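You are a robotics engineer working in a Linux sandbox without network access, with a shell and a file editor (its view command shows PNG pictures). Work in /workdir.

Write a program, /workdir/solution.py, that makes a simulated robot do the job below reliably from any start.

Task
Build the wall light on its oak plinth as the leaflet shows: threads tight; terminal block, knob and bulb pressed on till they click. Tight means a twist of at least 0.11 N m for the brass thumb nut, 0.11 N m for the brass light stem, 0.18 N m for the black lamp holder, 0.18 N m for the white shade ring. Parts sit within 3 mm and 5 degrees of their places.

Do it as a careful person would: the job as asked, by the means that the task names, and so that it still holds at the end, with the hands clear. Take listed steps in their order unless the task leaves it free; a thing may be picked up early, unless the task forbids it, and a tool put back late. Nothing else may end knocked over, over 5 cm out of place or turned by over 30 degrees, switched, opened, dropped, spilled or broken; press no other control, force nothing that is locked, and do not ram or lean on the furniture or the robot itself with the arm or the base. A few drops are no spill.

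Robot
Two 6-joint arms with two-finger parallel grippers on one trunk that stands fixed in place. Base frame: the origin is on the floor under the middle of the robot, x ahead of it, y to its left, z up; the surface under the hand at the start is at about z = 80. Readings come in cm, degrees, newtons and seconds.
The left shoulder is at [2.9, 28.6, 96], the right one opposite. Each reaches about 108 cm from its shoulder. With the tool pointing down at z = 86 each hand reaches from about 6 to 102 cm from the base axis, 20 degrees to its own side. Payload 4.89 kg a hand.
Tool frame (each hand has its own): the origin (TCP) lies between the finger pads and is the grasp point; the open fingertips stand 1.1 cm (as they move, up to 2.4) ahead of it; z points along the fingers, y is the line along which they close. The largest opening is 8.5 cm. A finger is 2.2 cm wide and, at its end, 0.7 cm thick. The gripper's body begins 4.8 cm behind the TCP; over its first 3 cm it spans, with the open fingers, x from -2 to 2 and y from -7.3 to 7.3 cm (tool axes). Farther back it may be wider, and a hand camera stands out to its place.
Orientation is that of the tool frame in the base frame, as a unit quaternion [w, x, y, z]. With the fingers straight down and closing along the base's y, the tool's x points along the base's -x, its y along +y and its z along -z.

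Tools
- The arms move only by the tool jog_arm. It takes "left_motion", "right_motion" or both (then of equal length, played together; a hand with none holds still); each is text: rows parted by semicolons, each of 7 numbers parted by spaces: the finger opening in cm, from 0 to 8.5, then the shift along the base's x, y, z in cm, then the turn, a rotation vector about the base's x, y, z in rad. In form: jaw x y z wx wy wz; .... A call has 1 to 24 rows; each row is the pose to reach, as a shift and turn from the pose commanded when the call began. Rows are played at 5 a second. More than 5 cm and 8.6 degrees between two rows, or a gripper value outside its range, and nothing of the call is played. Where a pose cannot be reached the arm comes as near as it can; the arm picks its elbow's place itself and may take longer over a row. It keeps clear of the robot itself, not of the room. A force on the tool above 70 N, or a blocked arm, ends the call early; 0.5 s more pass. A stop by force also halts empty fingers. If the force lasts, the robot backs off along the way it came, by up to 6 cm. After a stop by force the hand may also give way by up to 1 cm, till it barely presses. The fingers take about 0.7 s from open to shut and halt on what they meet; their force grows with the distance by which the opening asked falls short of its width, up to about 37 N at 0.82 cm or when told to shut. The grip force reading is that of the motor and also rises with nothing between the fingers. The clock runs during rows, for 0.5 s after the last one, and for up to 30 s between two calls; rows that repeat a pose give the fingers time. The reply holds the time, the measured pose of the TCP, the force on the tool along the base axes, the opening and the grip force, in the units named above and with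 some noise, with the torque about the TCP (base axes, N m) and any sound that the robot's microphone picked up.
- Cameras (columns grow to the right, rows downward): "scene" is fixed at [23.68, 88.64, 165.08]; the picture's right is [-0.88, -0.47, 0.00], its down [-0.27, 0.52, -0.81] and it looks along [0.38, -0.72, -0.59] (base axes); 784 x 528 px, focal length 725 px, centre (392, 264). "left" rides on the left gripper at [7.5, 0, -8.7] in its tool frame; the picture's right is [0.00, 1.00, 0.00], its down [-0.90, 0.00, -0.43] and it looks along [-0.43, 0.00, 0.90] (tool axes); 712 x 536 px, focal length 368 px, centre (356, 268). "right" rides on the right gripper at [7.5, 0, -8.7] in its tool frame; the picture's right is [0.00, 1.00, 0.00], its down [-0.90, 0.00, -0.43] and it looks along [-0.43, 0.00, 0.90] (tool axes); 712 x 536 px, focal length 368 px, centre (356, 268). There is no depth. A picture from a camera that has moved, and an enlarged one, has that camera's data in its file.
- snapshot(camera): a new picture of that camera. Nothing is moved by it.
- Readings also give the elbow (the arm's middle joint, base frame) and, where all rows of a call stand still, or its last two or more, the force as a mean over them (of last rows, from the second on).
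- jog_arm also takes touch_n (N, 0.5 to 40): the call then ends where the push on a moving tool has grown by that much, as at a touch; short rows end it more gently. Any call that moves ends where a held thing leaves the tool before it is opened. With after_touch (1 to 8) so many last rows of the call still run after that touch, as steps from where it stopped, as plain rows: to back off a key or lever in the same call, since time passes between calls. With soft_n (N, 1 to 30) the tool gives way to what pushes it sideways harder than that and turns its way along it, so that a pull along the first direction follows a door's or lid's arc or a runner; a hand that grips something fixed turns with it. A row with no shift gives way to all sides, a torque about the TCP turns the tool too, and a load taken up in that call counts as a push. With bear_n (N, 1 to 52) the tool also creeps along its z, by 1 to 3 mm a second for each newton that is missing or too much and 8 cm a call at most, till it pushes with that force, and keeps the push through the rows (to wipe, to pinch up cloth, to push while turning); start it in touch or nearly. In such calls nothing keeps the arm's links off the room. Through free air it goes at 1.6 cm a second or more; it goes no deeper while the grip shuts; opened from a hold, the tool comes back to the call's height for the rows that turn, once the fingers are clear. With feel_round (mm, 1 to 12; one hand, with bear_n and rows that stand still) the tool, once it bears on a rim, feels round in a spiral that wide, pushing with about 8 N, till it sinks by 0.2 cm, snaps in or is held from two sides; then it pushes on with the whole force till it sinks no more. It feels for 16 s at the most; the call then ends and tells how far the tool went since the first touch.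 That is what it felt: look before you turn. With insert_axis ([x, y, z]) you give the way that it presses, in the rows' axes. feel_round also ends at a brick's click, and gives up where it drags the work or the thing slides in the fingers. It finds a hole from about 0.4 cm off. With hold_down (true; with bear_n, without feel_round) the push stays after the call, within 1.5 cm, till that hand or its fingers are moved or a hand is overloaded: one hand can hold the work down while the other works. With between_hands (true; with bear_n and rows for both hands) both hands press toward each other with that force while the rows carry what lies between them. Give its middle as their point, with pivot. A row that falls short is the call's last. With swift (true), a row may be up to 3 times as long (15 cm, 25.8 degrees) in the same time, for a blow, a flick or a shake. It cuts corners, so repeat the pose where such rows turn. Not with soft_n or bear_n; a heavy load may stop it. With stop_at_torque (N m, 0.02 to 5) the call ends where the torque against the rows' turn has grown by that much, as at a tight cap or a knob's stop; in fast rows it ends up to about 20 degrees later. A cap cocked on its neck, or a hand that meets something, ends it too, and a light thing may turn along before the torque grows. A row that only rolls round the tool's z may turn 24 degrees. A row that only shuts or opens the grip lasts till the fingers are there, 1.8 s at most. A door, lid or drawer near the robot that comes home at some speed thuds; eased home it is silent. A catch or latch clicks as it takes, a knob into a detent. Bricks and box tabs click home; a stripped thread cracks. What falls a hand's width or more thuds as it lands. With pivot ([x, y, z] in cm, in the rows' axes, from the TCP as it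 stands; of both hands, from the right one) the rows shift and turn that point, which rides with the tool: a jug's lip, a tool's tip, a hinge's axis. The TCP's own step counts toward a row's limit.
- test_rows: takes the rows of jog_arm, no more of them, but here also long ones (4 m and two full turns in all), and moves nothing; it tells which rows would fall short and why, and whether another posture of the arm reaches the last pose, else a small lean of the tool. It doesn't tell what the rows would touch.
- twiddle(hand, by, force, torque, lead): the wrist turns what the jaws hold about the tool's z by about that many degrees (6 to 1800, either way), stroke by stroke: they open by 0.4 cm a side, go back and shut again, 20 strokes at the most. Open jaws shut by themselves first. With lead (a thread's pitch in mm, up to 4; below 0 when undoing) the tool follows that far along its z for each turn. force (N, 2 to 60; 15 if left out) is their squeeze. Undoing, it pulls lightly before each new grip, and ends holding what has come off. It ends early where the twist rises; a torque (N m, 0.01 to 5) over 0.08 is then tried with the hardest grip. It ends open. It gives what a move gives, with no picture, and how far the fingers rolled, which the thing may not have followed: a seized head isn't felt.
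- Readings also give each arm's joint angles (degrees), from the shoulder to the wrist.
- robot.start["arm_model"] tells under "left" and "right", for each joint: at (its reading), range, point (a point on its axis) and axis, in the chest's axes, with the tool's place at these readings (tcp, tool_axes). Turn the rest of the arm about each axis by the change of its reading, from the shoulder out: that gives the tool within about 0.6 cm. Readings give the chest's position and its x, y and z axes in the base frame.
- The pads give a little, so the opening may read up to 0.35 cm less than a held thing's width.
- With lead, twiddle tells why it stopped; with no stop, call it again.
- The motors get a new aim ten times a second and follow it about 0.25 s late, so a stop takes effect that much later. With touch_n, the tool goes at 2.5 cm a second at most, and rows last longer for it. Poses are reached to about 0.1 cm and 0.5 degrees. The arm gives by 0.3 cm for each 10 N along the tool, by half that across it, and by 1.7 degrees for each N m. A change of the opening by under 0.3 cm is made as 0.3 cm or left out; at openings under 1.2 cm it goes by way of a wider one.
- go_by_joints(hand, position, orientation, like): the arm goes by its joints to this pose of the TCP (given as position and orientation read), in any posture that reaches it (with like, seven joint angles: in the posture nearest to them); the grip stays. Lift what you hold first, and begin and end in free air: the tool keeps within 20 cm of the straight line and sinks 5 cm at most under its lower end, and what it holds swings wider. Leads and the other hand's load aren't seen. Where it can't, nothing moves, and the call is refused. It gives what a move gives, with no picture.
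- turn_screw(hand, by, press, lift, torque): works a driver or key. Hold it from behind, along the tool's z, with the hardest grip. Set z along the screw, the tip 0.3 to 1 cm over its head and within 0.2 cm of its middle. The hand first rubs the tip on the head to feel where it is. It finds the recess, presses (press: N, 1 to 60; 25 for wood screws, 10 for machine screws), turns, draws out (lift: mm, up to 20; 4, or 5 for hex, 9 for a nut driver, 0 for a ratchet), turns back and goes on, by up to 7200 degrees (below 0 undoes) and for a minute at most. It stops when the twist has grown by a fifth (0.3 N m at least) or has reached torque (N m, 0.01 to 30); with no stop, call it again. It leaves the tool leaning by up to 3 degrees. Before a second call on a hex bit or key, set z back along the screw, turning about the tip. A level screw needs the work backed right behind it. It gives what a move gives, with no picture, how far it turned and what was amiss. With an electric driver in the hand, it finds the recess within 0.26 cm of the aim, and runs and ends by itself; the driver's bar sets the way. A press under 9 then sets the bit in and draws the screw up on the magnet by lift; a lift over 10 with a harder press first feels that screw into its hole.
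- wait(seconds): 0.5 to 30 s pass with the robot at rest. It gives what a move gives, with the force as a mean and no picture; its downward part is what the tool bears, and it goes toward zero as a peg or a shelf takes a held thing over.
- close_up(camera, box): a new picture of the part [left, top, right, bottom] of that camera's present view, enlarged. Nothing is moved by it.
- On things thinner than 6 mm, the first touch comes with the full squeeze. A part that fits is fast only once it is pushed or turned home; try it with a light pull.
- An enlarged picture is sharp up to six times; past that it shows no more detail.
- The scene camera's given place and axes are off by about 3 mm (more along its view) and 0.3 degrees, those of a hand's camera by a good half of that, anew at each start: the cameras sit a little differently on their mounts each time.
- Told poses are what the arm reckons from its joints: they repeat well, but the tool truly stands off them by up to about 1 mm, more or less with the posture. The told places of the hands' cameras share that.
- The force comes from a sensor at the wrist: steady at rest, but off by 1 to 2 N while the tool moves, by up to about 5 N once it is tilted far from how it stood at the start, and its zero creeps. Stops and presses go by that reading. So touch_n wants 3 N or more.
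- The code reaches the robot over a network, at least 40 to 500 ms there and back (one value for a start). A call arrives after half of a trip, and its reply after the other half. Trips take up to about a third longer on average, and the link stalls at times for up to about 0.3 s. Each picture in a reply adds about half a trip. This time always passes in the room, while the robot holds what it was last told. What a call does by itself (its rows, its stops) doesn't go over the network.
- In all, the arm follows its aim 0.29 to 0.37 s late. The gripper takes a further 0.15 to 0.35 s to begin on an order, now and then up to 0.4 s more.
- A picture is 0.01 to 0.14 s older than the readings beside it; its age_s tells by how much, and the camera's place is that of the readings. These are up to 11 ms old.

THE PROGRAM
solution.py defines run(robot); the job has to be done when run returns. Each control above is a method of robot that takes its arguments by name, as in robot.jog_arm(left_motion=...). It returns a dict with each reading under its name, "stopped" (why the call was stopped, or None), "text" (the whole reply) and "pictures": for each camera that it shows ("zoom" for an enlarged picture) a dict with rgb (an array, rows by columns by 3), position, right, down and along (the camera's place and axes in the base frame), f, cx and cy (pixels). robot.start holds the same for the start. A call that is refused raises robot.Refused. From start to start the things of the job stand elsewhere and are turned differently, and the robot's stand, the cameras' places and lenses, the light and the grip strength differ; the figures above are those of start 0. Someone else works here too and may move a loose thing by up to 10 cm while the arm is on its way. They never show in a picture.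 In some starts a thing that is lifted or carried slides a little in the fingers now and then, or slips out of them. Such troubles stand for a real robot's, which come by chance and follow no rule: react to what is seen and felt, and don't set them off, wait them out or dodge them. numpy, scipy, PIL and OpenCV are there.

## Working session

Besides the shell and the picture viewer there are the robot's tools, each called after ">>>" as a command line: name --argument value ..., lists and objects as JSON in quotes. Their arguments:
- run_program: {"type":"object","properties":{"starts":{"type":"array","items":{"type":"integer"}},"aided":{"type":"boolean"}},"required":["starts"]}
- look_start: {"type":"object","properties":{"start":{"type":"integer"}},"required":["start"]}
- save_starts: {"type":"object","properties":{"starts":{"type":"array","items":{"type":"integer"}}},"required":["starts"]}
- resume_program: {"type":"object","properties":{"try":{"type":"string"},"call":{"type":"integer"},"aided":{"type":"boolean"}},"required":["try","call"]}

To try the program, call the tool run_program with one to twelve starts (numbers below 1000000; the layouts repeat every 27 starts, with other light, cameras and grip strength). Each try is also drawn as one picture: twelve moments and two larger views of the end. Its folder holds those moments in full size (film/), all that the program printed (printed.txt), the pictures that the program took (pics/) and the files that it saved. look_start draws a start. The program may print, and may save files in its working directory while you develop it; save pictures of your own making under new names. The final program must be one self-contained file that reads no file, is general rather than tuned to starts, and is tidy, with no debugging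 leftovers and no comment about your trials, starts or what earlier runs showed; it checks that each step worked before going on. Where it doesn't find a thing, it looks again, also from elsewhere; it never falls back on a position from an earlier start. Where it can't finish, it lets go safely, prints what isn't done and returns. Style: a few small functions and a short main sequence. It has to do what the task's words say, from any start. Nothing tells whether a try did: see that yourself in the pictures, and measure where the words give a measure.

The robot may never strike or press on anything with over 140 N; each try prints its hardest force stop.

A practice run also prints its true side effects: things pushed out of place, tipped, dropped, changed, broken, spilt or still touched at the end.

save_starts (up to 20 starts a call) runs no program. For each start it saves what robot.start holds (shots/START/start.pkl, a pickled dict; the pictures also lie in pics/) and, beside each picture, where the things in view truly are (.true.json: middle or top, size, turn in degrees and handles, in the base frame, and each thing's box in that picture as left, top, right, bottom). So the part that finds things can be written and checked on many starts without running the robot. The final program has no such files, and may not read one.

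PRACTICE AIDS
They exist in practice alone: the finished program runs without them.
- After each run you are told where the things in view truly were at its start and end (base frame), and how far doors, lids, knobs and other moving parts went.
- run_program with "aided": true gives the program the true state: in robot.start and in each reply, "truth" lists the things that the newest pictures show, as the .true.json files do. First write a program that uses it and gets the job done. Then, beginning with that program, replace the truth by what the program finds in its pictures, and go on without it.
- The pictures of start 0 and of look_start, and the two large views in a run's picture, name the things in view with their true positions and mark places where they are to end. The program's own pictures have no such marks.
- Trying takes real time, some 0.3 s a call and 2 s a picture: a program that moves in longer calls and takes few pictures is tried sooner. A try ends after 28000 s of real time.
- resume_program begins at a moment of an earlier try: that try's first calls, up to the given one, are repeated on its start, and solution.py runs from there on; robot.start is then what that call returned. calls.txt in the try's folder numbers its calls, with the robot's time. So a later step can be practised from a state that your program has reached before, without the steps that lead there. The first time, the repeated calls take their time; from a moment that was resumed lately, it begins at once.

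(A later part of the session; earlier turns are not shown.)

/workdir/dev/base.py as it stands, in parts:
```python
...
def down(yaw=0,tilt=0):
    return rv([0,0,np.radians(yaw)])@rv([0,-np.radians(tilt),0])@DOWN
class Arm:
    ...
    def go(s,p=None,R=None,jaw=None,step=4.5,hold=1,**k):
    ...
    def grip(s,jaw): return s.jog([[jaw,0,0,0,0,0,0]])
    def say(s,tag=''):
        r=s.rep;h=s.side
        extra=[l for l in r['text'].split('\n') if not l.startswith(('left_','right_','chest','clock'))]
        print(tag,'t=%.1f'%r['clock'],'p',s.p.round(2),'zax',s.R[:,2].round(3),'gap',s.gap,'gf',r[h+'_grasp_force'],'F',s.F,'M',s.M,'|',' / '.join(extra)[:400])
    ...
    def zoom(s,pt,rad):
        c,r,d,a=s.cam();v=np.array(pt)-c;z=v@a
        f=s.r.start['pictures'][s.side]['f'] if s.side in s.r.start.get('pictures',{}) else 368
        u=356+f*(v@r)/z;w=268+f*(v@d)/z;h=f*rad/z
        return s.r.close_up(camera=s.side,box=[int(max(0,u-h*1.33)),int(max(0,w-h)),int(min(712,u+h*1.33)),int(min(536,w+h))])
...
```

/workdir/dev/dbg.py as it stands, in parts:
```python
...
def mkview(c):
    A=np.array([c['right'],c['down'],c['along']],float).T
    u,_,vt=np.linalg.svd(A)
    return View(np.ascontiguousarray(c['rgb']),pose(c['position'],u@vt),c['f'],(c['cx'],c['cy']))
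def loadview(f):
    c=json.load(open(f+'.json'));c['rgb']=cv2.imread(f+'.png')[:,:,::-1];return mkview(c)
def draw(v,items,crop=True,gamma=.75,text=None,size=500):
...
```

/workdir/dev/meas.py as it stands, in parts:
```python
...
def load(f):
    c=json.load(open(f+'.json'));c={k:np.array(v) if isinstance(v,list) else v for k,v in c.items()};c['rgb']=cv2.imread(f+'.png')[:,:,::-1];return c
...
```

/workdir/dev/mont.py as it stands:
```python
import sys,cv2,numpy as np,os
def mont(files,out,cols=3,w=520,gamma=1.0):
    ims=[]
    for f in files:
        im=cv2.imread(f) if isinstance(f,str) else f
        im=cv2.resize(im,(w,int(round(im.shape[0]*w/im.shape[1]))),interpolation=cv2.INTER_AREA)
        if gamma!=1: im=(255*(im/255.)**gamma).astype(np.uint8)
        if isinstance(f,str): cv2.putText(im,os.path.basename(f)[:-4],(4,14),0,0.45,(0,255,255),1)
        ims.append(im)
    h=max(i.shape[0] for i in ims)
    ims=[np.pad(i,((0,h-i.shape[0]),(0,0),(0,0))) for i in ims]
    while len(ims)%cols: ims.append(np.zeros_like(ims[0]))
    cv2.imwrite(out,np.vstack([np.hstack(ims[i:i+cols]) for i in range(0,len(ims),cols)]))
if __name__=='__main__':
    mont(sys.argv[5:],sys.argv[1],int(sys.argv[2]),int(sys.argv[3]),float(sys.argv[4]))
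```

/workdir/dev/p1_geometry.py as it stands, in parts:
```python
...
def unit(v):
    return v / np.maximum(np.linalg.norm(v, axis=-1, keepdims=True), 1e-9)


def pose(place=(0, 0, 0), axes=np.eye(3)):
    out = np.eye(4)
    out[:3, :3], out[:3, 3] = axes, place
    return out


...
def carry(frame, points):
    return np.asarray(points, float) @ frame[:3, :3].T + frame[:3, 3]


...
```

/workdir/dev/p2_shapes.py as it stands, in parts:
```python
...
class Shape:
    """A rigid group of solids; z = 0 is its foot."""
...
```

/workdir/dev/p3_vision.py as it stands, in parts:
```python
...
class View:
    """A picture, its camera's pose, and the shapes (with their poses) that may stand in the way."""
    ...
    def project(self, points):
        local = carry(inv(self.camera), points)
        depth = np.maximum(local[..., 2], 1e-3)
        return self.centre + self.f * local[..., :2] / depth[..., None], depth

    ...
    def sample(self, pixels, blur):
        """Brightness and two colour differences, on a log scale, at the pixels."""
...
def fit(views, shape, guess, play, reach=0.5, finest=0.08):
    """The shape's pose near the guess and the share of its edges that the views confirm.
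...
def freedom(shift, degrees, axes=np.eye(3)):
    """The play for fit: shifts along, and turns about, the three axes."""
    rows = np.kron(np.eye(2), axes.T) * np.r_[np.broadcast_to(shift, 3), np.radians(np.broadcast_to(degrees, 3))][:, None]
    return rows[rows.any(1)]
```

View /tmp/a.png

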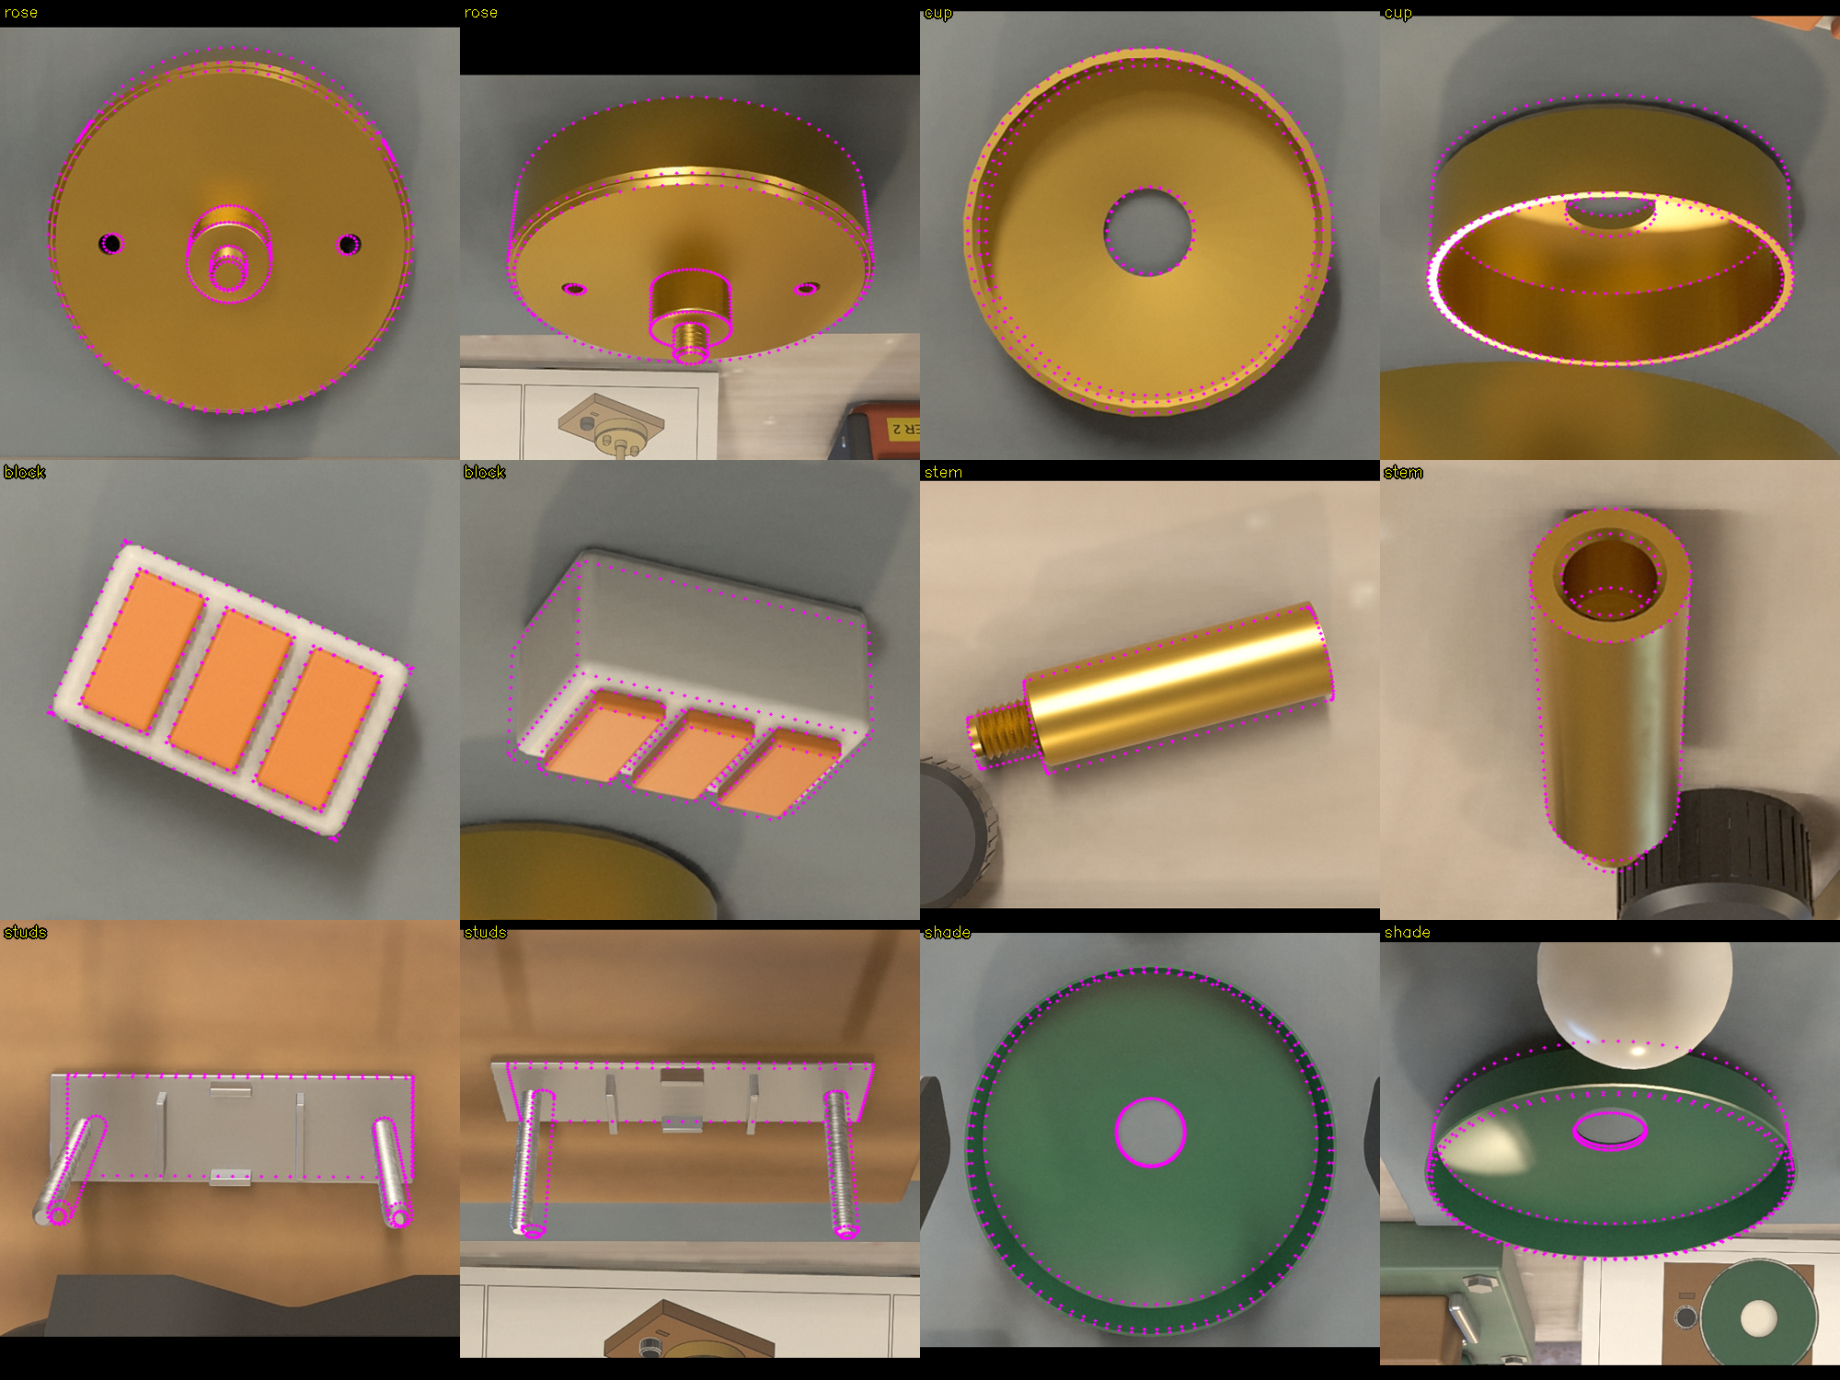

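```bash
cd /workdir/dev; python3 - <<'E'
from dbg import *
ims=[]
for f,gap in [('003',8.52),('011',4.04),('015',0)]:
    v=loadview('../runs/005_start1/pics/%s_left'%f)
    im=v.rgb[280:536,:,::-1]
    ims.append(cv2.resize((255*(im/255.)**.55).astype(np.uint8),None,fx=2,fy=2,interpolation=cv2.INTER_CUBIC))
cv2.imwrite('/tmp/a.png',np.vstack(ims[:2]))
E
```

```text
(no output)
```

View /tmp/a.png

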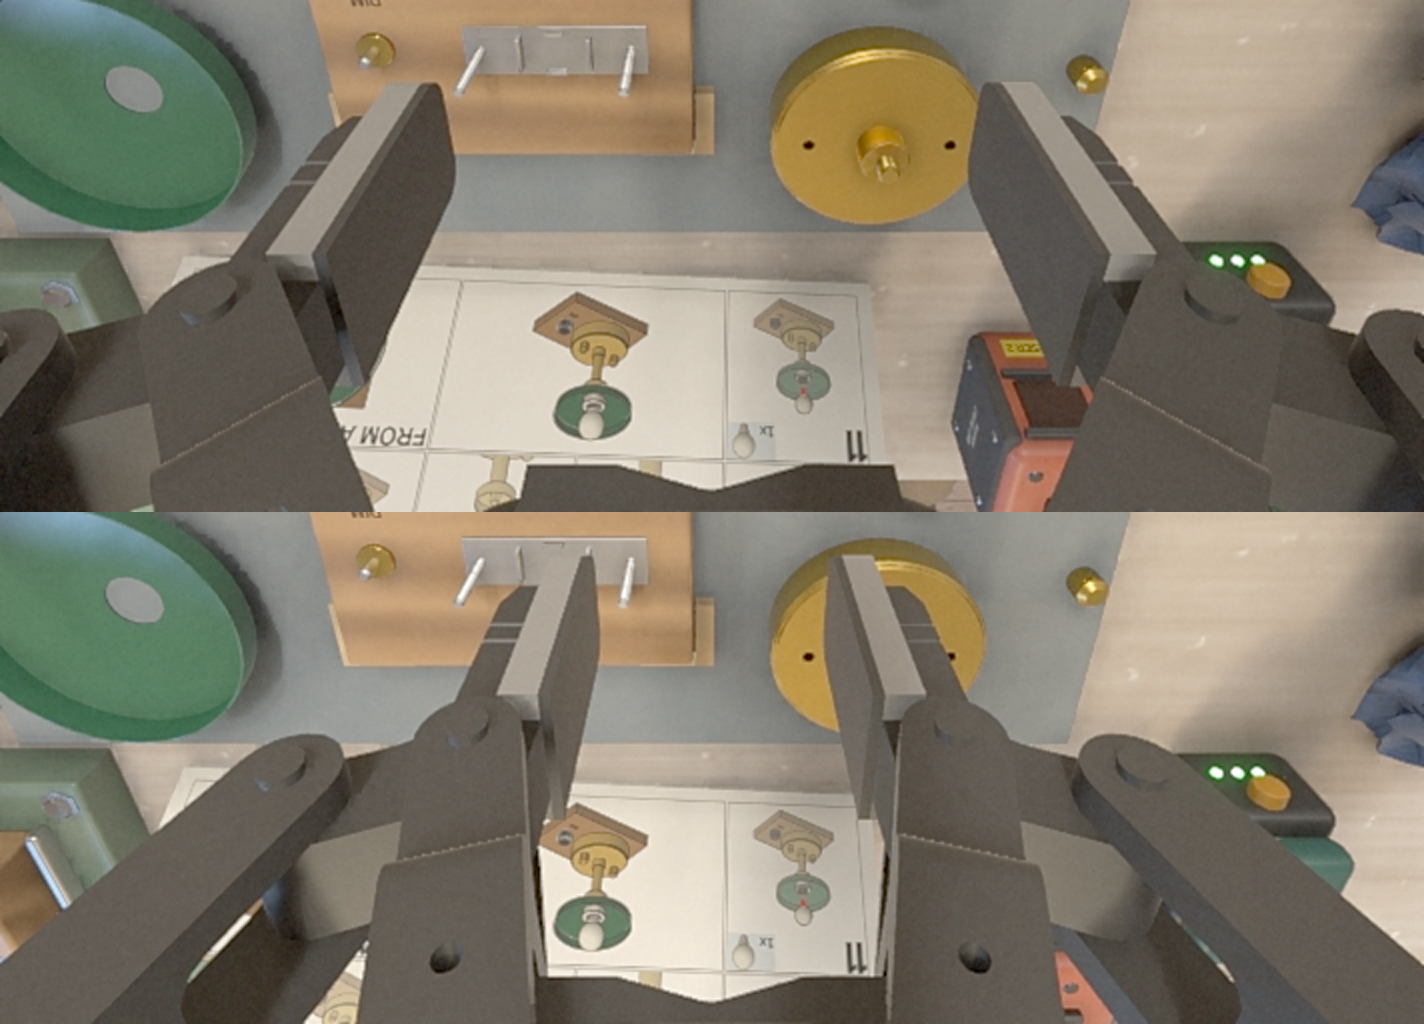

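```bash
cd /workdir/dev; cat > t_fing.py <<'E'
from dbg import *
import pickle
def Rq(q): return Rotation.from_quat([*q[1:],q[0]]).as_matrix()
def pads(gap,tip=1.1,th=0.65,sil=0.1,L=3.75):
    return Shape(*[Box((2.2,th,L),(0,s*(gap/2+sil+th/2),tip-L)) for s in(-1,1)],*[Box((2.2,sil,L),(0,s*(gap/2+sil/2),tip-L)) for s in(-1,1)])
if __name__=='__main__':
  ims=[]
  for s in range(12):
    st=pickle.load(open(f'../shots/{s}/start.pkl','rb'))
    for h in('left','right'):
        T=pose(st[h+'_position'],Rq(st[h+'_orientation']));v=mkview(st['pictures'][h])
        M=inv(T)@v.camera;v=View(v.rgb,M,v.f,v.centre+.5)
        sh=pads(8.52)
        F,sc=fit([v],sh,np.eye(4),freedom(.3,0),.4,.08)
        nom=np.array([[0,1,0],[-.903,0,-.43],[-.43,0,.903]]).T
        print(s,h,'told',M[:3,3].round(2),np.degrees(Rotation.from_matrix(M[:3,:3]@nom.T).as_rotvec()).round(2),'pads off',F[:3,3].round(2),'-> cam',(M[:3,3]-F[:3,3]).round(2),'%.2f'%sc)
        if s<1 or s==5:
            im=draw(v,[(sh,F)],size=1400,gamma=.55);ims.append(im[470:930])
  cv2.imwrite('/tmp/a.png',np.vstack(ims[:3]))
E
python3 t_fing.py
```

```text
0 left told [ 7.49 -0.07 -8.7 ] [ 0.01  0.01 -0.05] pads off [ 0.11  0.07 -0.15] -> cam [ 7.38 -0.14 -8.55] 0.34
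0 right told [ 7.52 -0.05 -8.79] [-0.06 -0.01 -0.06] pads off [-0.   -0.12 -0.3 ] -> cam [ 7.52  0.08 -8.5 ] 0.33
1 left told [ 7.59 -0.02 -8.7 ] [ 0.07  0.04 -0.04] pads off [ 0.29 -0.03 -0.1 ] -> cam [ 7.3   0.01 -8.6 ] 0.38
1 right told [ 7.57  0.04 -8.8 ] [ 0.05  0.06 -0.08] pads off [ 0.15  0.16 -0.08] -> cam [ 7.43 -0.12 -8.71] 0.37
2 left told [ 7.55 -0.06 -8.65] [-0.03 -0.03  0.02] pads off [ 0.16 -0.01 -0.07] -> cam [ 7.39 -0.05 -8.58] 0.32
2 right told [ 7.58  0.05 -8.81] [-0.05 -0.07 -0.05] pads off [ 0.03  0.19 -0.18] -> cam [ 7.55 -0.14 -8.63] 0.40
3 left told [ 7.44  0.03 -8.7 ] [0.02 0.01 0.  ] pads off [-0.12 -0.05  0.18] -> cam [ 7.56  0.08 -8.88] 0.38
3 right told [ 7.5  -0.07 -8.78] [-0.05  0.04  0.02] pads off [-0.15 -0.11  0.32] -> cam [ 7.65  0.04 -9.1 ] 0.34
4 left told [ 7.46 -0.05 -8.7 ] [-0.    0.07  0.11] pads off [ 0.09 -0.1   0.25] -> cam [ 7.37  0.05 -8.95] 0.38
4 right told [ 7.53 -0.04 -8.81] [0.02 0.08 0.09] pads off [-0.14  0.   -0.05] -> cam [ 7.67 -0.04 -8.76] 0.33
5 left told [ 7.55  0.08 -8.72] [-0.02  0.01  0.02] pads off [ 0.05 -0.06  0.12] -> cam [ 7.5   0.14 -8.84] 0.38
5 right told [ 7.43  0.04 -8.8 ] [0.02 0.03 0.01] pads off [0.05 0.12 0.01] -> cam [ 7.38 -0.09 -8.81] 0.35
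6 left told [ 7.54 -0.03 -8.69] [ 0.11 -0.1  -0.01] pads off [ 0.07 -0.09 -0.07] -> cam [ 7.47  0.06 -8.62] 0.32
6 right told [ 7.56  0.04 -8.78] [ 0.09 -0.11 -0.08] pads off [ 0.06  0.01 -0.06] -> cam [ 7.5   0.04 -8.73] 0.34
7 left told [ 7.46 -0.02 -8.7 ] [-0.09 -0.06  0.02] pads off [ 0.03 -0.05 -0.16] -> cam [ 7.43  0.03 -8.54] 0.33
7 right told [ 7.52 -0.05 -8.78] [-0.13 -0.02  0.02] pads off [-0.24  0.08  0.25] -> cam [ 7.77 -0.13 -9.02] 0.31
8 left told [ 7.44  0.   -8.72] [-0.06 -0.13 -0.05] pads off [-0.06  0.01 -0.07] -> cam [ 7.5  -0.01 -8.64] 0.35
8 right told [ 7.49 -0.05 -8.79] [-0.07 -0.06 -0.03] pads off [-0.06 -0.07  0.03] -> cam [ 7.55  0.02 -8.82] 0.35
9 left told [ 7.56  0.05 -8.67] [-0.01 -0.08  0.03] pads off [ 0.05  0.23 -0.02] -> cam [ 7.51 -0.18 -8.65] 0.38
9 right told [ 7.51  0.03 -8.79] [-0.03 -0.06  0.02] pads off [-0.11  0.    0.03] -> cam [ 7.62  0.03 -8.82] 0.40
10 left told [ 7.45 -0.05 -8.69] [-0.12 -0.05 -0.11] pads off [ 0.2  -0.13  0.08] -> cam [ 7.25  0.09 -8.77] 0.38
10 right told [ 7.51 -0.07 -8.83] [-0.1   0.   -0.05] pads off [ 0.06  0.06 -0.11] -> cam [ 7.46 -0.14 -8.71] 0.34
11 left told [ 7.48  0.05 -8.73] [-0.09  0.11  0.  ] pads off [ 0.2  -0.08 -0.13] -> cam [ 7.28  0.13 -8.6 ] 0.36
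11 right told [ 7.44 -0.01 -8.79] [0.01 0.12 0.01] pads off [ 0.18  0.01 -0.01] -> cam [ 7.26 -0.02 -8.79] 0.32
```

View /tmp/a.png

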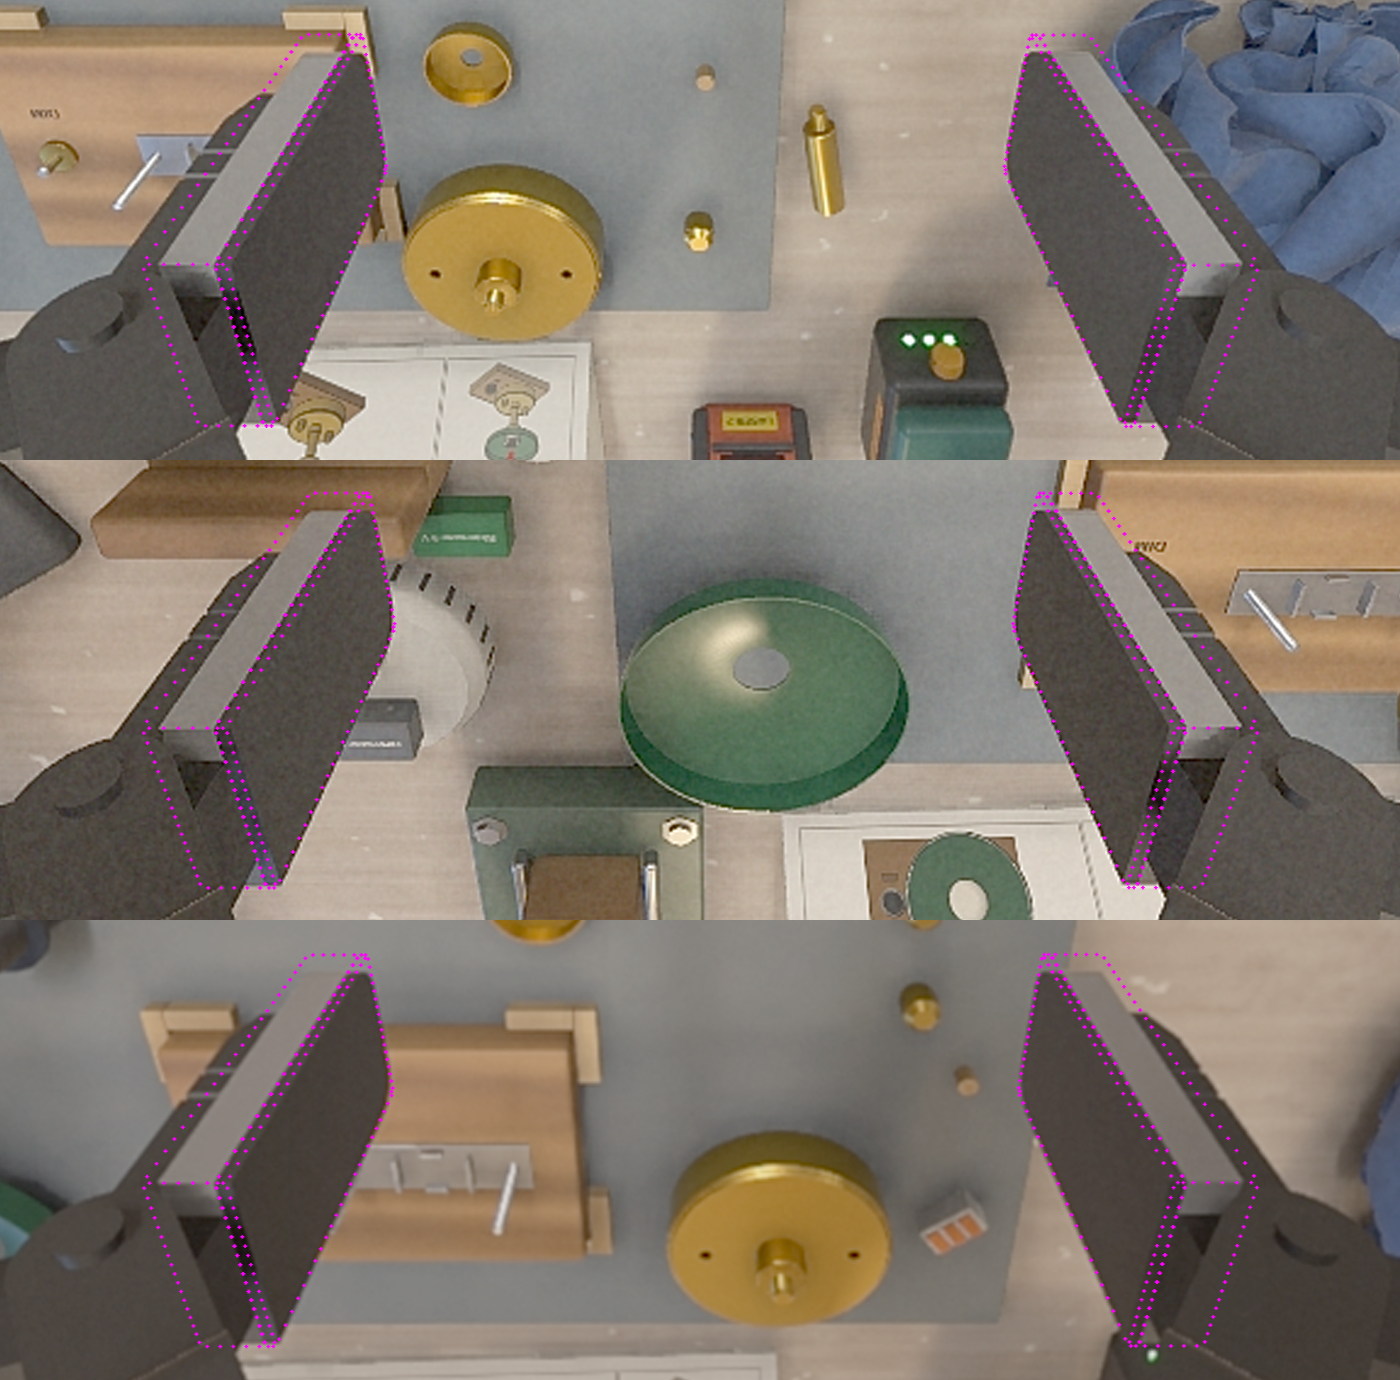

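```bash
cd /workdir/dev; cat > t_fing2.py <<'E'
from t_fing import *
from scipy.optimize import least_squares
# edges as (a,b) in terms of params
names=['xg','yin','yout','zr','zf','ysil','xs','ztip']
P0=np.array([1.1,4.38,4.86,-2.65,0.8,4.26,1.1,1.1])
def lines(P):
    xg,yin,yout,zr,zf,ysil,xs,ztip=P;L=[]
    for s in(-1,1):
        L+=[((xg,s*yin,zr+.2),(xg,s*yin,zf-.2)),((xg,s*yout,zr+.2),(xg,s*yout,zf-.2)),((xg,s*(yin+.08),zr),(xg,s*(yout-.08),zr)),((xg,s*(yin+.08),zf),(xg,s*(yout-.08),zf)),
            ((-xs,s*ysil,zr+.6),(-xs,s*ysil,zf-.2)),((-.7,s*ysil,ztip),(.7,s*ysil,ztip))]
    pts=[];al=[];idx=[]
    for k,(a,b) in enumerate(L):
        a,b=np.array(a),np.array(b);n=20 if np.linalg.norm(a-b)>1 else 6
        pts.append(a+(b-a)*np.linspace(0,1,n)[:,None]);al+=[unit(b-a)]*n;idx+=[k]*n
    return np.vstack(pts),np.array(al),np.array(idx)
V=[]
for s in range(27):
    st=pickle.load(open(f'../shots/{s}/start.pkl','rb'))
    for h in('left','right'):
        T=pose(st[h+'_position'],Rq(st[h+'_orientation']));v=mkview(st['pictures'][h])
        M=inv(T)@v.camera;v=View(v.rgb,M,v.f,v.centre+.5)
        F,sc=fit([v],pads(8.52,th=.5),np.eye(4),freedom(.3,0),.4,.08)
        V.append((v,F[:3,3].copy(),h))
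def measure(v,off,P,rng):
    pts,al,idx=lines(P);px,_=v.project(pts+off);way=unit((v.project(pts+off+.01*al)[0]-px)[:,::-1]*[1,-1])
    o=np.arange(-rng,rng+.01,.25);st=v.sample(px[:,None]+way[:,None]*o[:,None],.5)
    g=np.linalg.norm(st[:,2:]-st[:,:-2],axis=2);k=np.clip(g.argmax(1),1,g.shape[1]-2);i=np.arange(len(k))
    d=o[1:-1][k]+.25*np.clip(.5*(g[i,k-1]-g[i,k+1])/np.minimum(g[i,k-1]-2*g[i,k]+g[i,k+1],-1e-6),-.5,.5)
    return px+way*d[:,None],way
P=P0.copy();offs=np.array([o for _,o,_ in V]);rots=np.zeros((len(V),3))
for it,rng in enumerate((4,3,2)):
    obs=[measure(v,o,P,rng) for (v,_,_),o in zip(V,offs)]
    def res(x):
        Q=x[:8];pts,_,_=lines(Q);O=x[8:].reshape(-1,3);r=[]
        for (v,_,_),o,(q,w) in zip(V,O,obs): r.append(((v.project(pts+o)[0]-q)*w).sum(1))
        return np.concatenate(r+[O.mean(0)*2000*0+0,[(Q[0]-1.1)*500,(Q[6]-1.1)*500,(Q[5]-4.26)*500,(Q[7]-1.1)*500]])
    sol=least_squares(res,np.r_[P,offs.ravel()],loss='soft_l1',f_scale=.2,max_nfev=12)
    P=sol.x[:8];offs=sol.x[8:].reshape(-1,3)
    r=res(sol.x)[:-7].reshape(len(V),-1);idx=lines(P)[2]
    print(dict(zip(names,P.round(3))),'rms',np.median(abs(r)).round(3),[np.median(r[:,idx==k]).round(2) for k in range(12)])
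cam=np.array([v.eye for v,_,_ in V])-offs
for h in(0,1): print('off mean',offs[h::2].mean(0).round(3),'std',offs[h::2].std(0).round(3),'cam mean',cam[h::2].mean(0).round(3),'std',cam[h::2].std(0).round(3))
print(offs[2:4].round(3))
E
time python3 t_fing2.py
```

```text
{'xg': np.float64(1.096), 'yin': np.float64(4.364), 'yout': np.float64(4.887), 'zr': np.float64(-2.649), 'zf': np.float64(0.732), 'ysil': np.float64(4.248), 'xs': np.float64(1.1), 'ztip': np.float64(1.1)} rms 0.225 [np.float64(-0.01), np.float64(0.02), np.float64(0.02), np.float64(0.02), np.float64(-0.01), np.float64(0.01), np.float64(0.0), np.float64(0.02), np.float64(0.05), np.float64(0.01), np.float64(-0.01), np.float64(-0.01)]
{'xg': np.float64(1.1), 'yin': np.float64(4.362), 'yout': np.float64(4.885), 'zr': np.float64(-2.651), 'zf': np.float64(0.722), 'ysil': np.float64(4.249), 'xs': np.float64(1.1), 'ztip': np.float64(1.1)} rms 0.218 [np.float64(0.0), np.float64(0.01), np.float64(0.02), np.float64(0.03), np.float64(-0.01), np.float64(-0.01), np.float64(0.01), np.float64(0.02), np.float64(-0.0), np.float64(0.04), np.float64(-0.01), np.float64(-0.02)]
{'xg': np.float64(1.1), 'yin': np.float64(4.377), 'yout': np.float64(4.902), 'zr': np.float64(-2.654), 'zf': np.float64(0.732), 'ysil': np.float64(4.26), 'xs': np.float64(1.1), 'ztip': np.float64(1.1)} rms 0.215 [np.float64(-0.01), np.float64(0.01), np.float64(0.01), np.float64(0.06), np.float64(-0.02), np.float64(-0.0), np.float64(0.01), np.float64(0.01), np.float64(-0.03), np.float64(-0.05), np.float64(-0.02), np.float64(0.0)]
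off mean [ 0.079 -0.016 -0.026] std [0.129 0.109 0.122] cam mean [ 7.427  0.012 -8.673] std [0.118 0.102 0.125]
off mean [ 0.014 -0.005 -0.034] std [0.125 0.129 0.183] cam mean [ 7.499e+00 -2.000e-03 -8.763e+00] std [0.131 0.123 0.181]
[[ 0.265 -0.031 -0.073]
 [ 0.125  0.16  -0.057]]
real	0m13.075s
user	0m17.866s
sys	0m0.706s
```

```bash
cd /workdir/dev; cat > t_fing3.py <<'E'
exec(open('t_fing2.py').read().split('P=P0.copy()')[0])
P=np.array([1.1,4.375,4.9,-2.654,.73,4.26,1.1,1.1]);pts,_,idx=lines(P)
for v,o,h in V[:14]:
    q,w=measure(v,o,P,3)
    def res(x,k):
        x=np.r_[x,np.zeros(8-len(x))]
        loc=carry(inv(v.camera),pts+x[:3])@Rotation.from_rotvec(np.radians(x[3:6])).as_matrix().T
        n=loc[:,:2]/loc[:,2:];n=n*(1+x[7]*(n**2).sum(1,keepdims=True))
        return ((v.centre+v.f*(1+x[6])*n-q)*w).sum(1)
    out=''
    for k in(3,6,7,8):
        s=least_squares(res,np.r_[o,np.zeros(k-3)],args=(k,),loss='soft_l1',f_scale=.1)
        out+=' | %.3f '%np.median(abs(s.fun))+(str(s.x.round(3)) if k in(3,6) else str(s.x[6:].round(3)))
    print(h,out)
E
python3 t_fing3.py
```

```text
left  | 0.227 [ 0.082  0.075 -0.117] | 0.188 [ 0.067  0.083 -0.131  0.118 -0.047 -0.024] | 0.190 [-0.004] | 0.149 [-0.021 -0.035]
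right  | 0.223 [-0.035 -0.121 -0.255] | 0.208 [-0.066 -0.145 -0.288  0.256  0.059 -0.142] | 0.223 [-0.007] | 0.160 [-0.028 -0.04 ]
left  | 0.168 [ 0.267 -0.031 -0.074] | 0.137 [ 0.279 -0.043 -0.06  -0.09   0.016 -0.099] | 0.141 [0.001] | 0.143 [-0.002 -0.006]
right  | 0.186 [ 0.127  0.16  -0.055] | 0.191 [ 0.123  0.11  -0.06   0.029  0.175 -0.168] | 0.195 [-0.001] | 0.184 [0.002 0.007]
left  | 0.234 [ 0.123 -0.016 -0.032] | 0.224 [ 0.143 -0.009 -0.012 -0.149 -0.052 -0.044] | 0.208 [-0.007] | 0.154 [-0.029 -0.046]
right  | 0.240 [ 0.02   0.192 -0.165] | 0.229 [-0.003  0.161 -0.182  0.177  0.123 -0.068] | 0.230 [-0.001] | 0.156 [0.016 0.041]
left  | 0.242 [-0.13  -0.057  0.195] | 0.193 [-0.096 -0.019  0.224 -0.262 -0.169  0.033] | 0.188 [0.004] | 0.173 [0.014 0.024]
right  | 0.227 [-0.177 -0.107  0.352] | 0.171 [-0.199 -0.071  0.328  0.158 -0.075  0.236] | 0.155 [-0.006] | 0.136 [-0.015 -0.02 ]
left  | 0.218 [ 0.077 -0.096  0.259] | 0.162 [ 0.074 -0.05   0.255  0.019 -0.202  0.049] | 0.158 [-0.001] | 0.151 [0.005 0.015]
right  | 0.173 [-0.165 -0.003 -0.005] | 0.148 [-0.174  0.06  -0.026  0.06  -0.181  0.273] | 0.152 [-0.005] | 0.142 [-0.015 -0.021]
left  | 0.183 [ 0.031 -0.06   0.134] | 0.175 [ 0.019 -0.01   0.124  0.091 -0.218  0.073] | 0.176 [-0.001] | 0.143 [0.009 0.028]
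right  | 0.174 [0.02  0.122 0.043] | 0.168 [ 0.049  0.155  0.062 -0.207 -0.147  0.033] | 0.157 [-0.006] | 0.157 [-0.017 -0.024]
left  | 0.223 [ 0.047 -0.097 -0.038] | 0.169 [ 0.035 -0.031 -0.048  0.083 -0.272  0.122] | 0.180 [-0.004] | 0.141 [-0.014 -0.024]
right  | 0.203 [ 0.025  0.004 -0.016] | 0.183 [ 0.041  0.086 -0.005 -0.12  -0.341  0.126] | 0.179 [-0.005] | 0.164 [-0.019 -0.031]
```

```bash
cd /workdir/dev; cat > t_dist.py <<'E'
from dbg import *
import pickle
for s in range(27):
    st=pickle.load(open(f'../shots/{s}/start.pkl','rb'))
    for h in('left','right'):
        im=cv2.GaussianBlur(st['pictures'][h]['rgb'].astype(np.float32).mean(2),(0,0),1)
        g=im[2:130]-im[:128]
        row=np.median(g,axis=1);k0=row.argmax()
        if row[k0]<12 or k0<7 or k0>120: continue
        sub=g[k0-6:k0+7];k=np.clip(sub.argmax(0),1,11);i=np.arange(712)
        y=k0-6+1+k+.5*(sub[k-1,i]-sub[k+1,i])/np.minimum(sub[k-1,i]-2*sub[k,i]+sub[k+1,i],-1e-3)
        x=(i-355.5)/368.3;ok=(i>8)&(i<704)
        for _ in range(3):
            c=np.polyfit(x[ok],y[ok],2);e=y-np.polyval(c,x);ok=(abs(e)<.5)&(i>8)&(i<704)
        yn=(c[2]-267.5)/368.3
        print(s,h,'row %.0f'%c[2],'quad px %.2f'%c[0],'k1 %.4f'%(c[0]/368.3/yn),'rms %.2f'%e[ok].std(),ok.sum())
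E
python3 t_dist.py
```

```text
1 left row 29 quad px -0.18 k1 0.0008 rms 0.05 695
1 right row 78 quad px 0.25 k1 -0.0013 rms 0.12 614
2 left row 40 quad px -0.06 k1 0.0003 rms 0.06 695
2 right row 17 quad px 0.35 k1 -0.0014 rms 0.10 691
3 left row 57 quad px 0.14 k1 -0.0007 rms 0.09 695
3 right row 23 quad px -0.00 k1 0.0000 rms 0.07 695
5 right row 30 quad px 0.21 k1 -0.0009 rms 0.06 695
6 left row 20 quad px -0.05 k1 0.0002 rms 0.07 695
6 right row 50 quad px 0.14 k1 -0.0006 rms 0.10 675
8 left row 26 quad px -0.23 k1 0.0009 rms 0.08 695
8 right row 85 quad px -0.19 k1 0.0010 rms 0.14 663
9 left row 44 quad px -0.03 k1 0.0002 rms 0.13 687
9 right row 103 quad px -0.02 k1 0.0001 rms 0.12 695
11 left row 63 quad px -1.33 k1 0.0065 rms 0.18 470
11 right row 14 quad px -0.02 k1 0.0001 rms 0.07 695
12 left row 19 quad px 0.02 k1 -0.0001 rms 0.08 695
12 right row 68 quad px 0.51 k1 -0.0025 rms 0.11 595
13 left row 80 quad px -0.09 k1 0.0005 rms 0.08 684
14 left row 87 quad px -0.09 k1 0.0005 rms 0.06 695
15 right row 19 quad px -0.10 k1 0.0004 rms 0.06 695
17 left row 28 quad px -0.02 k1 0.0001 rms 0.08 689
18 right row 76 quad px 0.25 k1 -0.0013 rms 0.12 642
19 left row 91 quad px -0.11 k1 0.0006 rms 0.10 695
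19 right row 111 quad px -0.28 k1 0.0018 rms 0.26 548
20 left row 40 quad px -0.15 k1 0.0006 rms 0.08 695
20 right row 81 quad px 0.83 k1 -0.0044 rms 0.19 612
22 right row 35 quad px 0.06 k1 -0.0002 rms 0.08 695
23 left row 29 quad px 0.10 k1 -0.0004 rms 0.11 695
23 right row 54 quad px 0.20 k1 -0.0010 rms 0.07 695
24 left row 66 quad px 0.04 k1 -0.0002 rms 0.08 695
24 right row 61 quad px 0.31 k1 -0.0015 rms 0.11 678
25 left row 110 quad px -0.23 k1 0.0015 rms 0.17 657
25 right row 103 quad px -0.56 k1 0.0034 rms 0.15 692
26 right row 43 quad px 0.34 k1 -0.0015 rms 0.11 664
```

```bash
cd /workdir/dev; cat > rec.py <<'E'
"""dev: record every reply so that things can be analysed offline"""
import pickle,time,numpy as np
class Rec:
    def __init__(s,robot): s._r=robot;s.start=robot.start;s.Refused=robot.Refused;s.log=[];s.n=0
    def __getattr__(s,name):
        f=getattr(s._r,name)
        def call(**k):
            t=time.time();rep=f(**k);s.n+=1
            s.log.append((name,k,{a:b for a,b in rep.items() if a!='pictures'},time.time()-t))
            return rep
        return call
    def save(s): pickle.dump(({a:b for a,b in s.start.items() if a!='pictures'},s.log),open('log.pkl','wb'))
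E
cat > ../solution.py <<'E'
import sys,os,time,json,pickle
sys.path.insert(0,'/workdir/dev')
from base import *
def run(robot):
    L=Arm(robot,'left');R=Arm(robot,'right');out=[]
    def shot(A,tag,rep): out.append((A.side,tag,A.p.copy(),A.R.copy(),A.gap,rep['pictures']['zoom']))
    R.go([50,-30,105],hold=3);L.go([50,20,105],hold=3)
    for A in(L,R):
        shot(A,'pads',robot.close_up(camera=A.side,box=[120,300,592,480]))
    for g in(7,5.5,4,2.5,1.3):
        L.grip(g);L.go(hold=1);shot(L,'pads',robot.close_up(camera='left',box=[120,280,592,480]))
    L.grip(8.5)
    for A in(L,R):
        for y in(-120,-60,0,60,120):
            A.go([81,-2.5,95] if y else [79,-2.5,93],down(y),hold=3);A.say();shot(A,'studs',A.zoom([81,-2.5,84.8],4.2))
        A.go([79,-11.5,91],down(0),hold=3);shot(A,'shaft',A.zoom([81,-11.5,84],2))
        A.go([81,-10.5,91],down(-90),hold=3);shot(A,'shaft',A.zoom([81,-11.5,84],2))
        A.go([75,-5,100],down(0),hold=3);shot(A,'plinth',A.zoom([81,-5,83],11))
        A.go([50,30 if A is L else -30,105],down(0))
    pickle.dump(out,open('views.pkl','wb'))
E
```

```text
(no output)
```

>>> run_program --starts '[1]'

```text
start 1: the program ran to its end; ended at 75 s after 54 calls; force stops 0; side effects: none; picture: runs/007_start1/film.png
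truly, at the start (base frame, cm): brass cover rose middle [86.5, 13.5, 83.4], turned -90.0 degrees; brass gallery cup middle [76.3, 15.0, 81.5], turned 18.0 degrees; green enamel shade middle [84.8, -25.7, 82.4], turned 77.0 degrees; lever terminal block middle [69.9, 16.9, 81.6], turned 66.0 degrees; brass thumb nut middle [83.5, 24.3, 81.7], turned 66.0 degrees; brass thumb nut middle [62.8, 27.0, 80.8], turned 47.0 degrees; black dimmer knob middle [64.8, -4.4, 80.8], turned 84.0 degrees; brass light stem middle [62.1, -0.1, 80.9], turned 14.0 degrees; black lamp holder middle [59.9, -11.2, 82.2], turned -144.0 degrees; white shade ring middle [68.2, -38.6, 80.6], turned -19.0 degrees; opal globe bulb middle [71.5, -25.2, 84.1], turned -90.0 degrees; drill driver chuck middle [88.7, 36.0, 100.7], turned to -0.0 degrees (shut 0.0, open 360.0)
truly, at the end (base frame, cm): brass cover rose middle [86.5, 13.5, 83.4], turned -90.0 degrees; brass gallery cup middle [76.3, 15.0, 81.5], turned 18.0 degrees; green enamel shade middle [84.8, -25.7, 82.4], turned 77.0 degrees; lever terminal block middle [69.9, 16.9, 81.6], turned 66.0 degrees; brass thumb nut middle [83.5, 24.3, 81.7], turned 66.0 degrees; brass thumb nut middle [62.8, 27.0, 80.8], turned 47.0 degrees; black dimmer knob middle [64.8, -4.4, 80.8], turned 84.0 degrees; brass light stem middle [62.1, -0.1, 80.9], turned 14.0 degrees; black lamp holder middle [59.9, -11.2, 82.2], turned -144.0 degrees; white shade ring middle [68.2, -38.6, 80.6], turned -19.0 degrees; opal globe bulb middle [71.5, -25.2, 84.1], turned -90.0 degrees; oak moulding middle [72.0, -49.0, 84.0], turned -90.0 degrees; drill driver chuck middle [88.7, 36.0, 100.7], turned to -0.0 degrees (shut 0.0, open 360.0); green block battery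 middle [79.0, -43.0, 80.8], turned -90.0 degrees; smoke detector test button middle [84.8, -48.0, 83.4], slid to -0.0 (shut 0.0, open 0.4)
truly, parts that move: drill driver chuck turns from 0 (shut) to 360 (open) degrees: -0 at the start, -0 to -0 on the way, -0 at the end; smoke detector test button slides from 0 (shut) to 4 (open) mm: -0 at the start, -0 to -0 on the way, -0 at the end; fluted dowel slides from 0 (shut) to 25 (open) mm: 0 at the start, 0 to 0 on the way, 0 at the end
 t=21.7 p [80.97 -2.48 94.98] zax [-0.002  0.003 -1.   ] gap 8.52 gf 0.1 F [-0.2 -0.2 -0.2] M [ 0.05 -0.04  0.  ] | left joints allow a turn about the tool's z of: [70.0, -270.0]
 t=24.6 p [80.94 -2.48 94.93] zax [ 0.008 -0.002 -1.   ] gap 8.52 gf 0.1 F [-0.2  0.1  0.1] M [-0.01 -0.03  0.01] | left joints allow a turn about the tool's z of: [130.0, -210.0]
 t=27.5 p [79.04 -2.5  93.01] zax [-0.006 -0.002 -1.   ] gap 8.52 gf 0.0 F [0.  0.2 0.2] M [-0.01  0.01  0.  ] | left joints allow a turn about the tool's z of: [190.0, -150.0]
 t=30.4 p [80.99 -2.54 95.05] zax [-0.002  0.003 -1.   ] gap 8.52 gf 0.0 F [-0.2  0.6 -0.4] M [-0.09 -0.04 -0.02] | left joints allow a turn about the tool's z of: [250.0, -90.0]
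 t=33.3 p [80.99 -2.47 94.98] zax [ 0.001  0.002 -1.   ] gap 8.52 gf 0.1 F [-0.2  0.1 -0.1] M [-0.02 -0.04  0.  ] | left joints allow a turn about the tool's z of: [310.0, -30.0]
 t=49.0 p [80.96 -2.53 95.01] zax [-0.003 -0.002 -1.   ] gap 8.52 gf 0.1 F [0.5 0.4 0.1] M [-0.06  0.06  0.  ] | right joints allow a turn about the tool's z of: [30.0, -310.0]
 t=51.9 p [81.03 -2.47 95.  ] zax [ 0.     0.004 -1.   ] gap 8.52 gf 0.1 F [0.3 0.3 0.1] M [-0.06  0.04  0.01] | right joints allow a turn about the tool's z of: [90.0, -250.0]
 t=54.9 p [79.   -2.48 93.  ] zax [-0.004  0.    -1.   ] gap 8.52 gf 0.1 F [0.6 0.3 0.2] M [-0.03  0.09  0.02] | right joints allow a turn about the tool's z of: [150.0, -190.0]
 t=57.8 p [81.03 -2.45 94.95] zax [ 0.001  0.003 -1.   ] gap 8.52 gf 0.1 F [ 0.1 -0.1 -0.4] M [ 0.01  0.03 -0.01] | right joints allow a turn about the tool's z of: [210.0, -130.0]
 t=60.7 p [80.97 -2.54 95.04] zax [-0.001  0.003 -1.   ] gap 8.52 gf 0.1 F [0.1 0.  0.5] M [-0.01  0.02 -0.01] | right joints allow a turn about the tool's z of: [270.0, -70.0]
```

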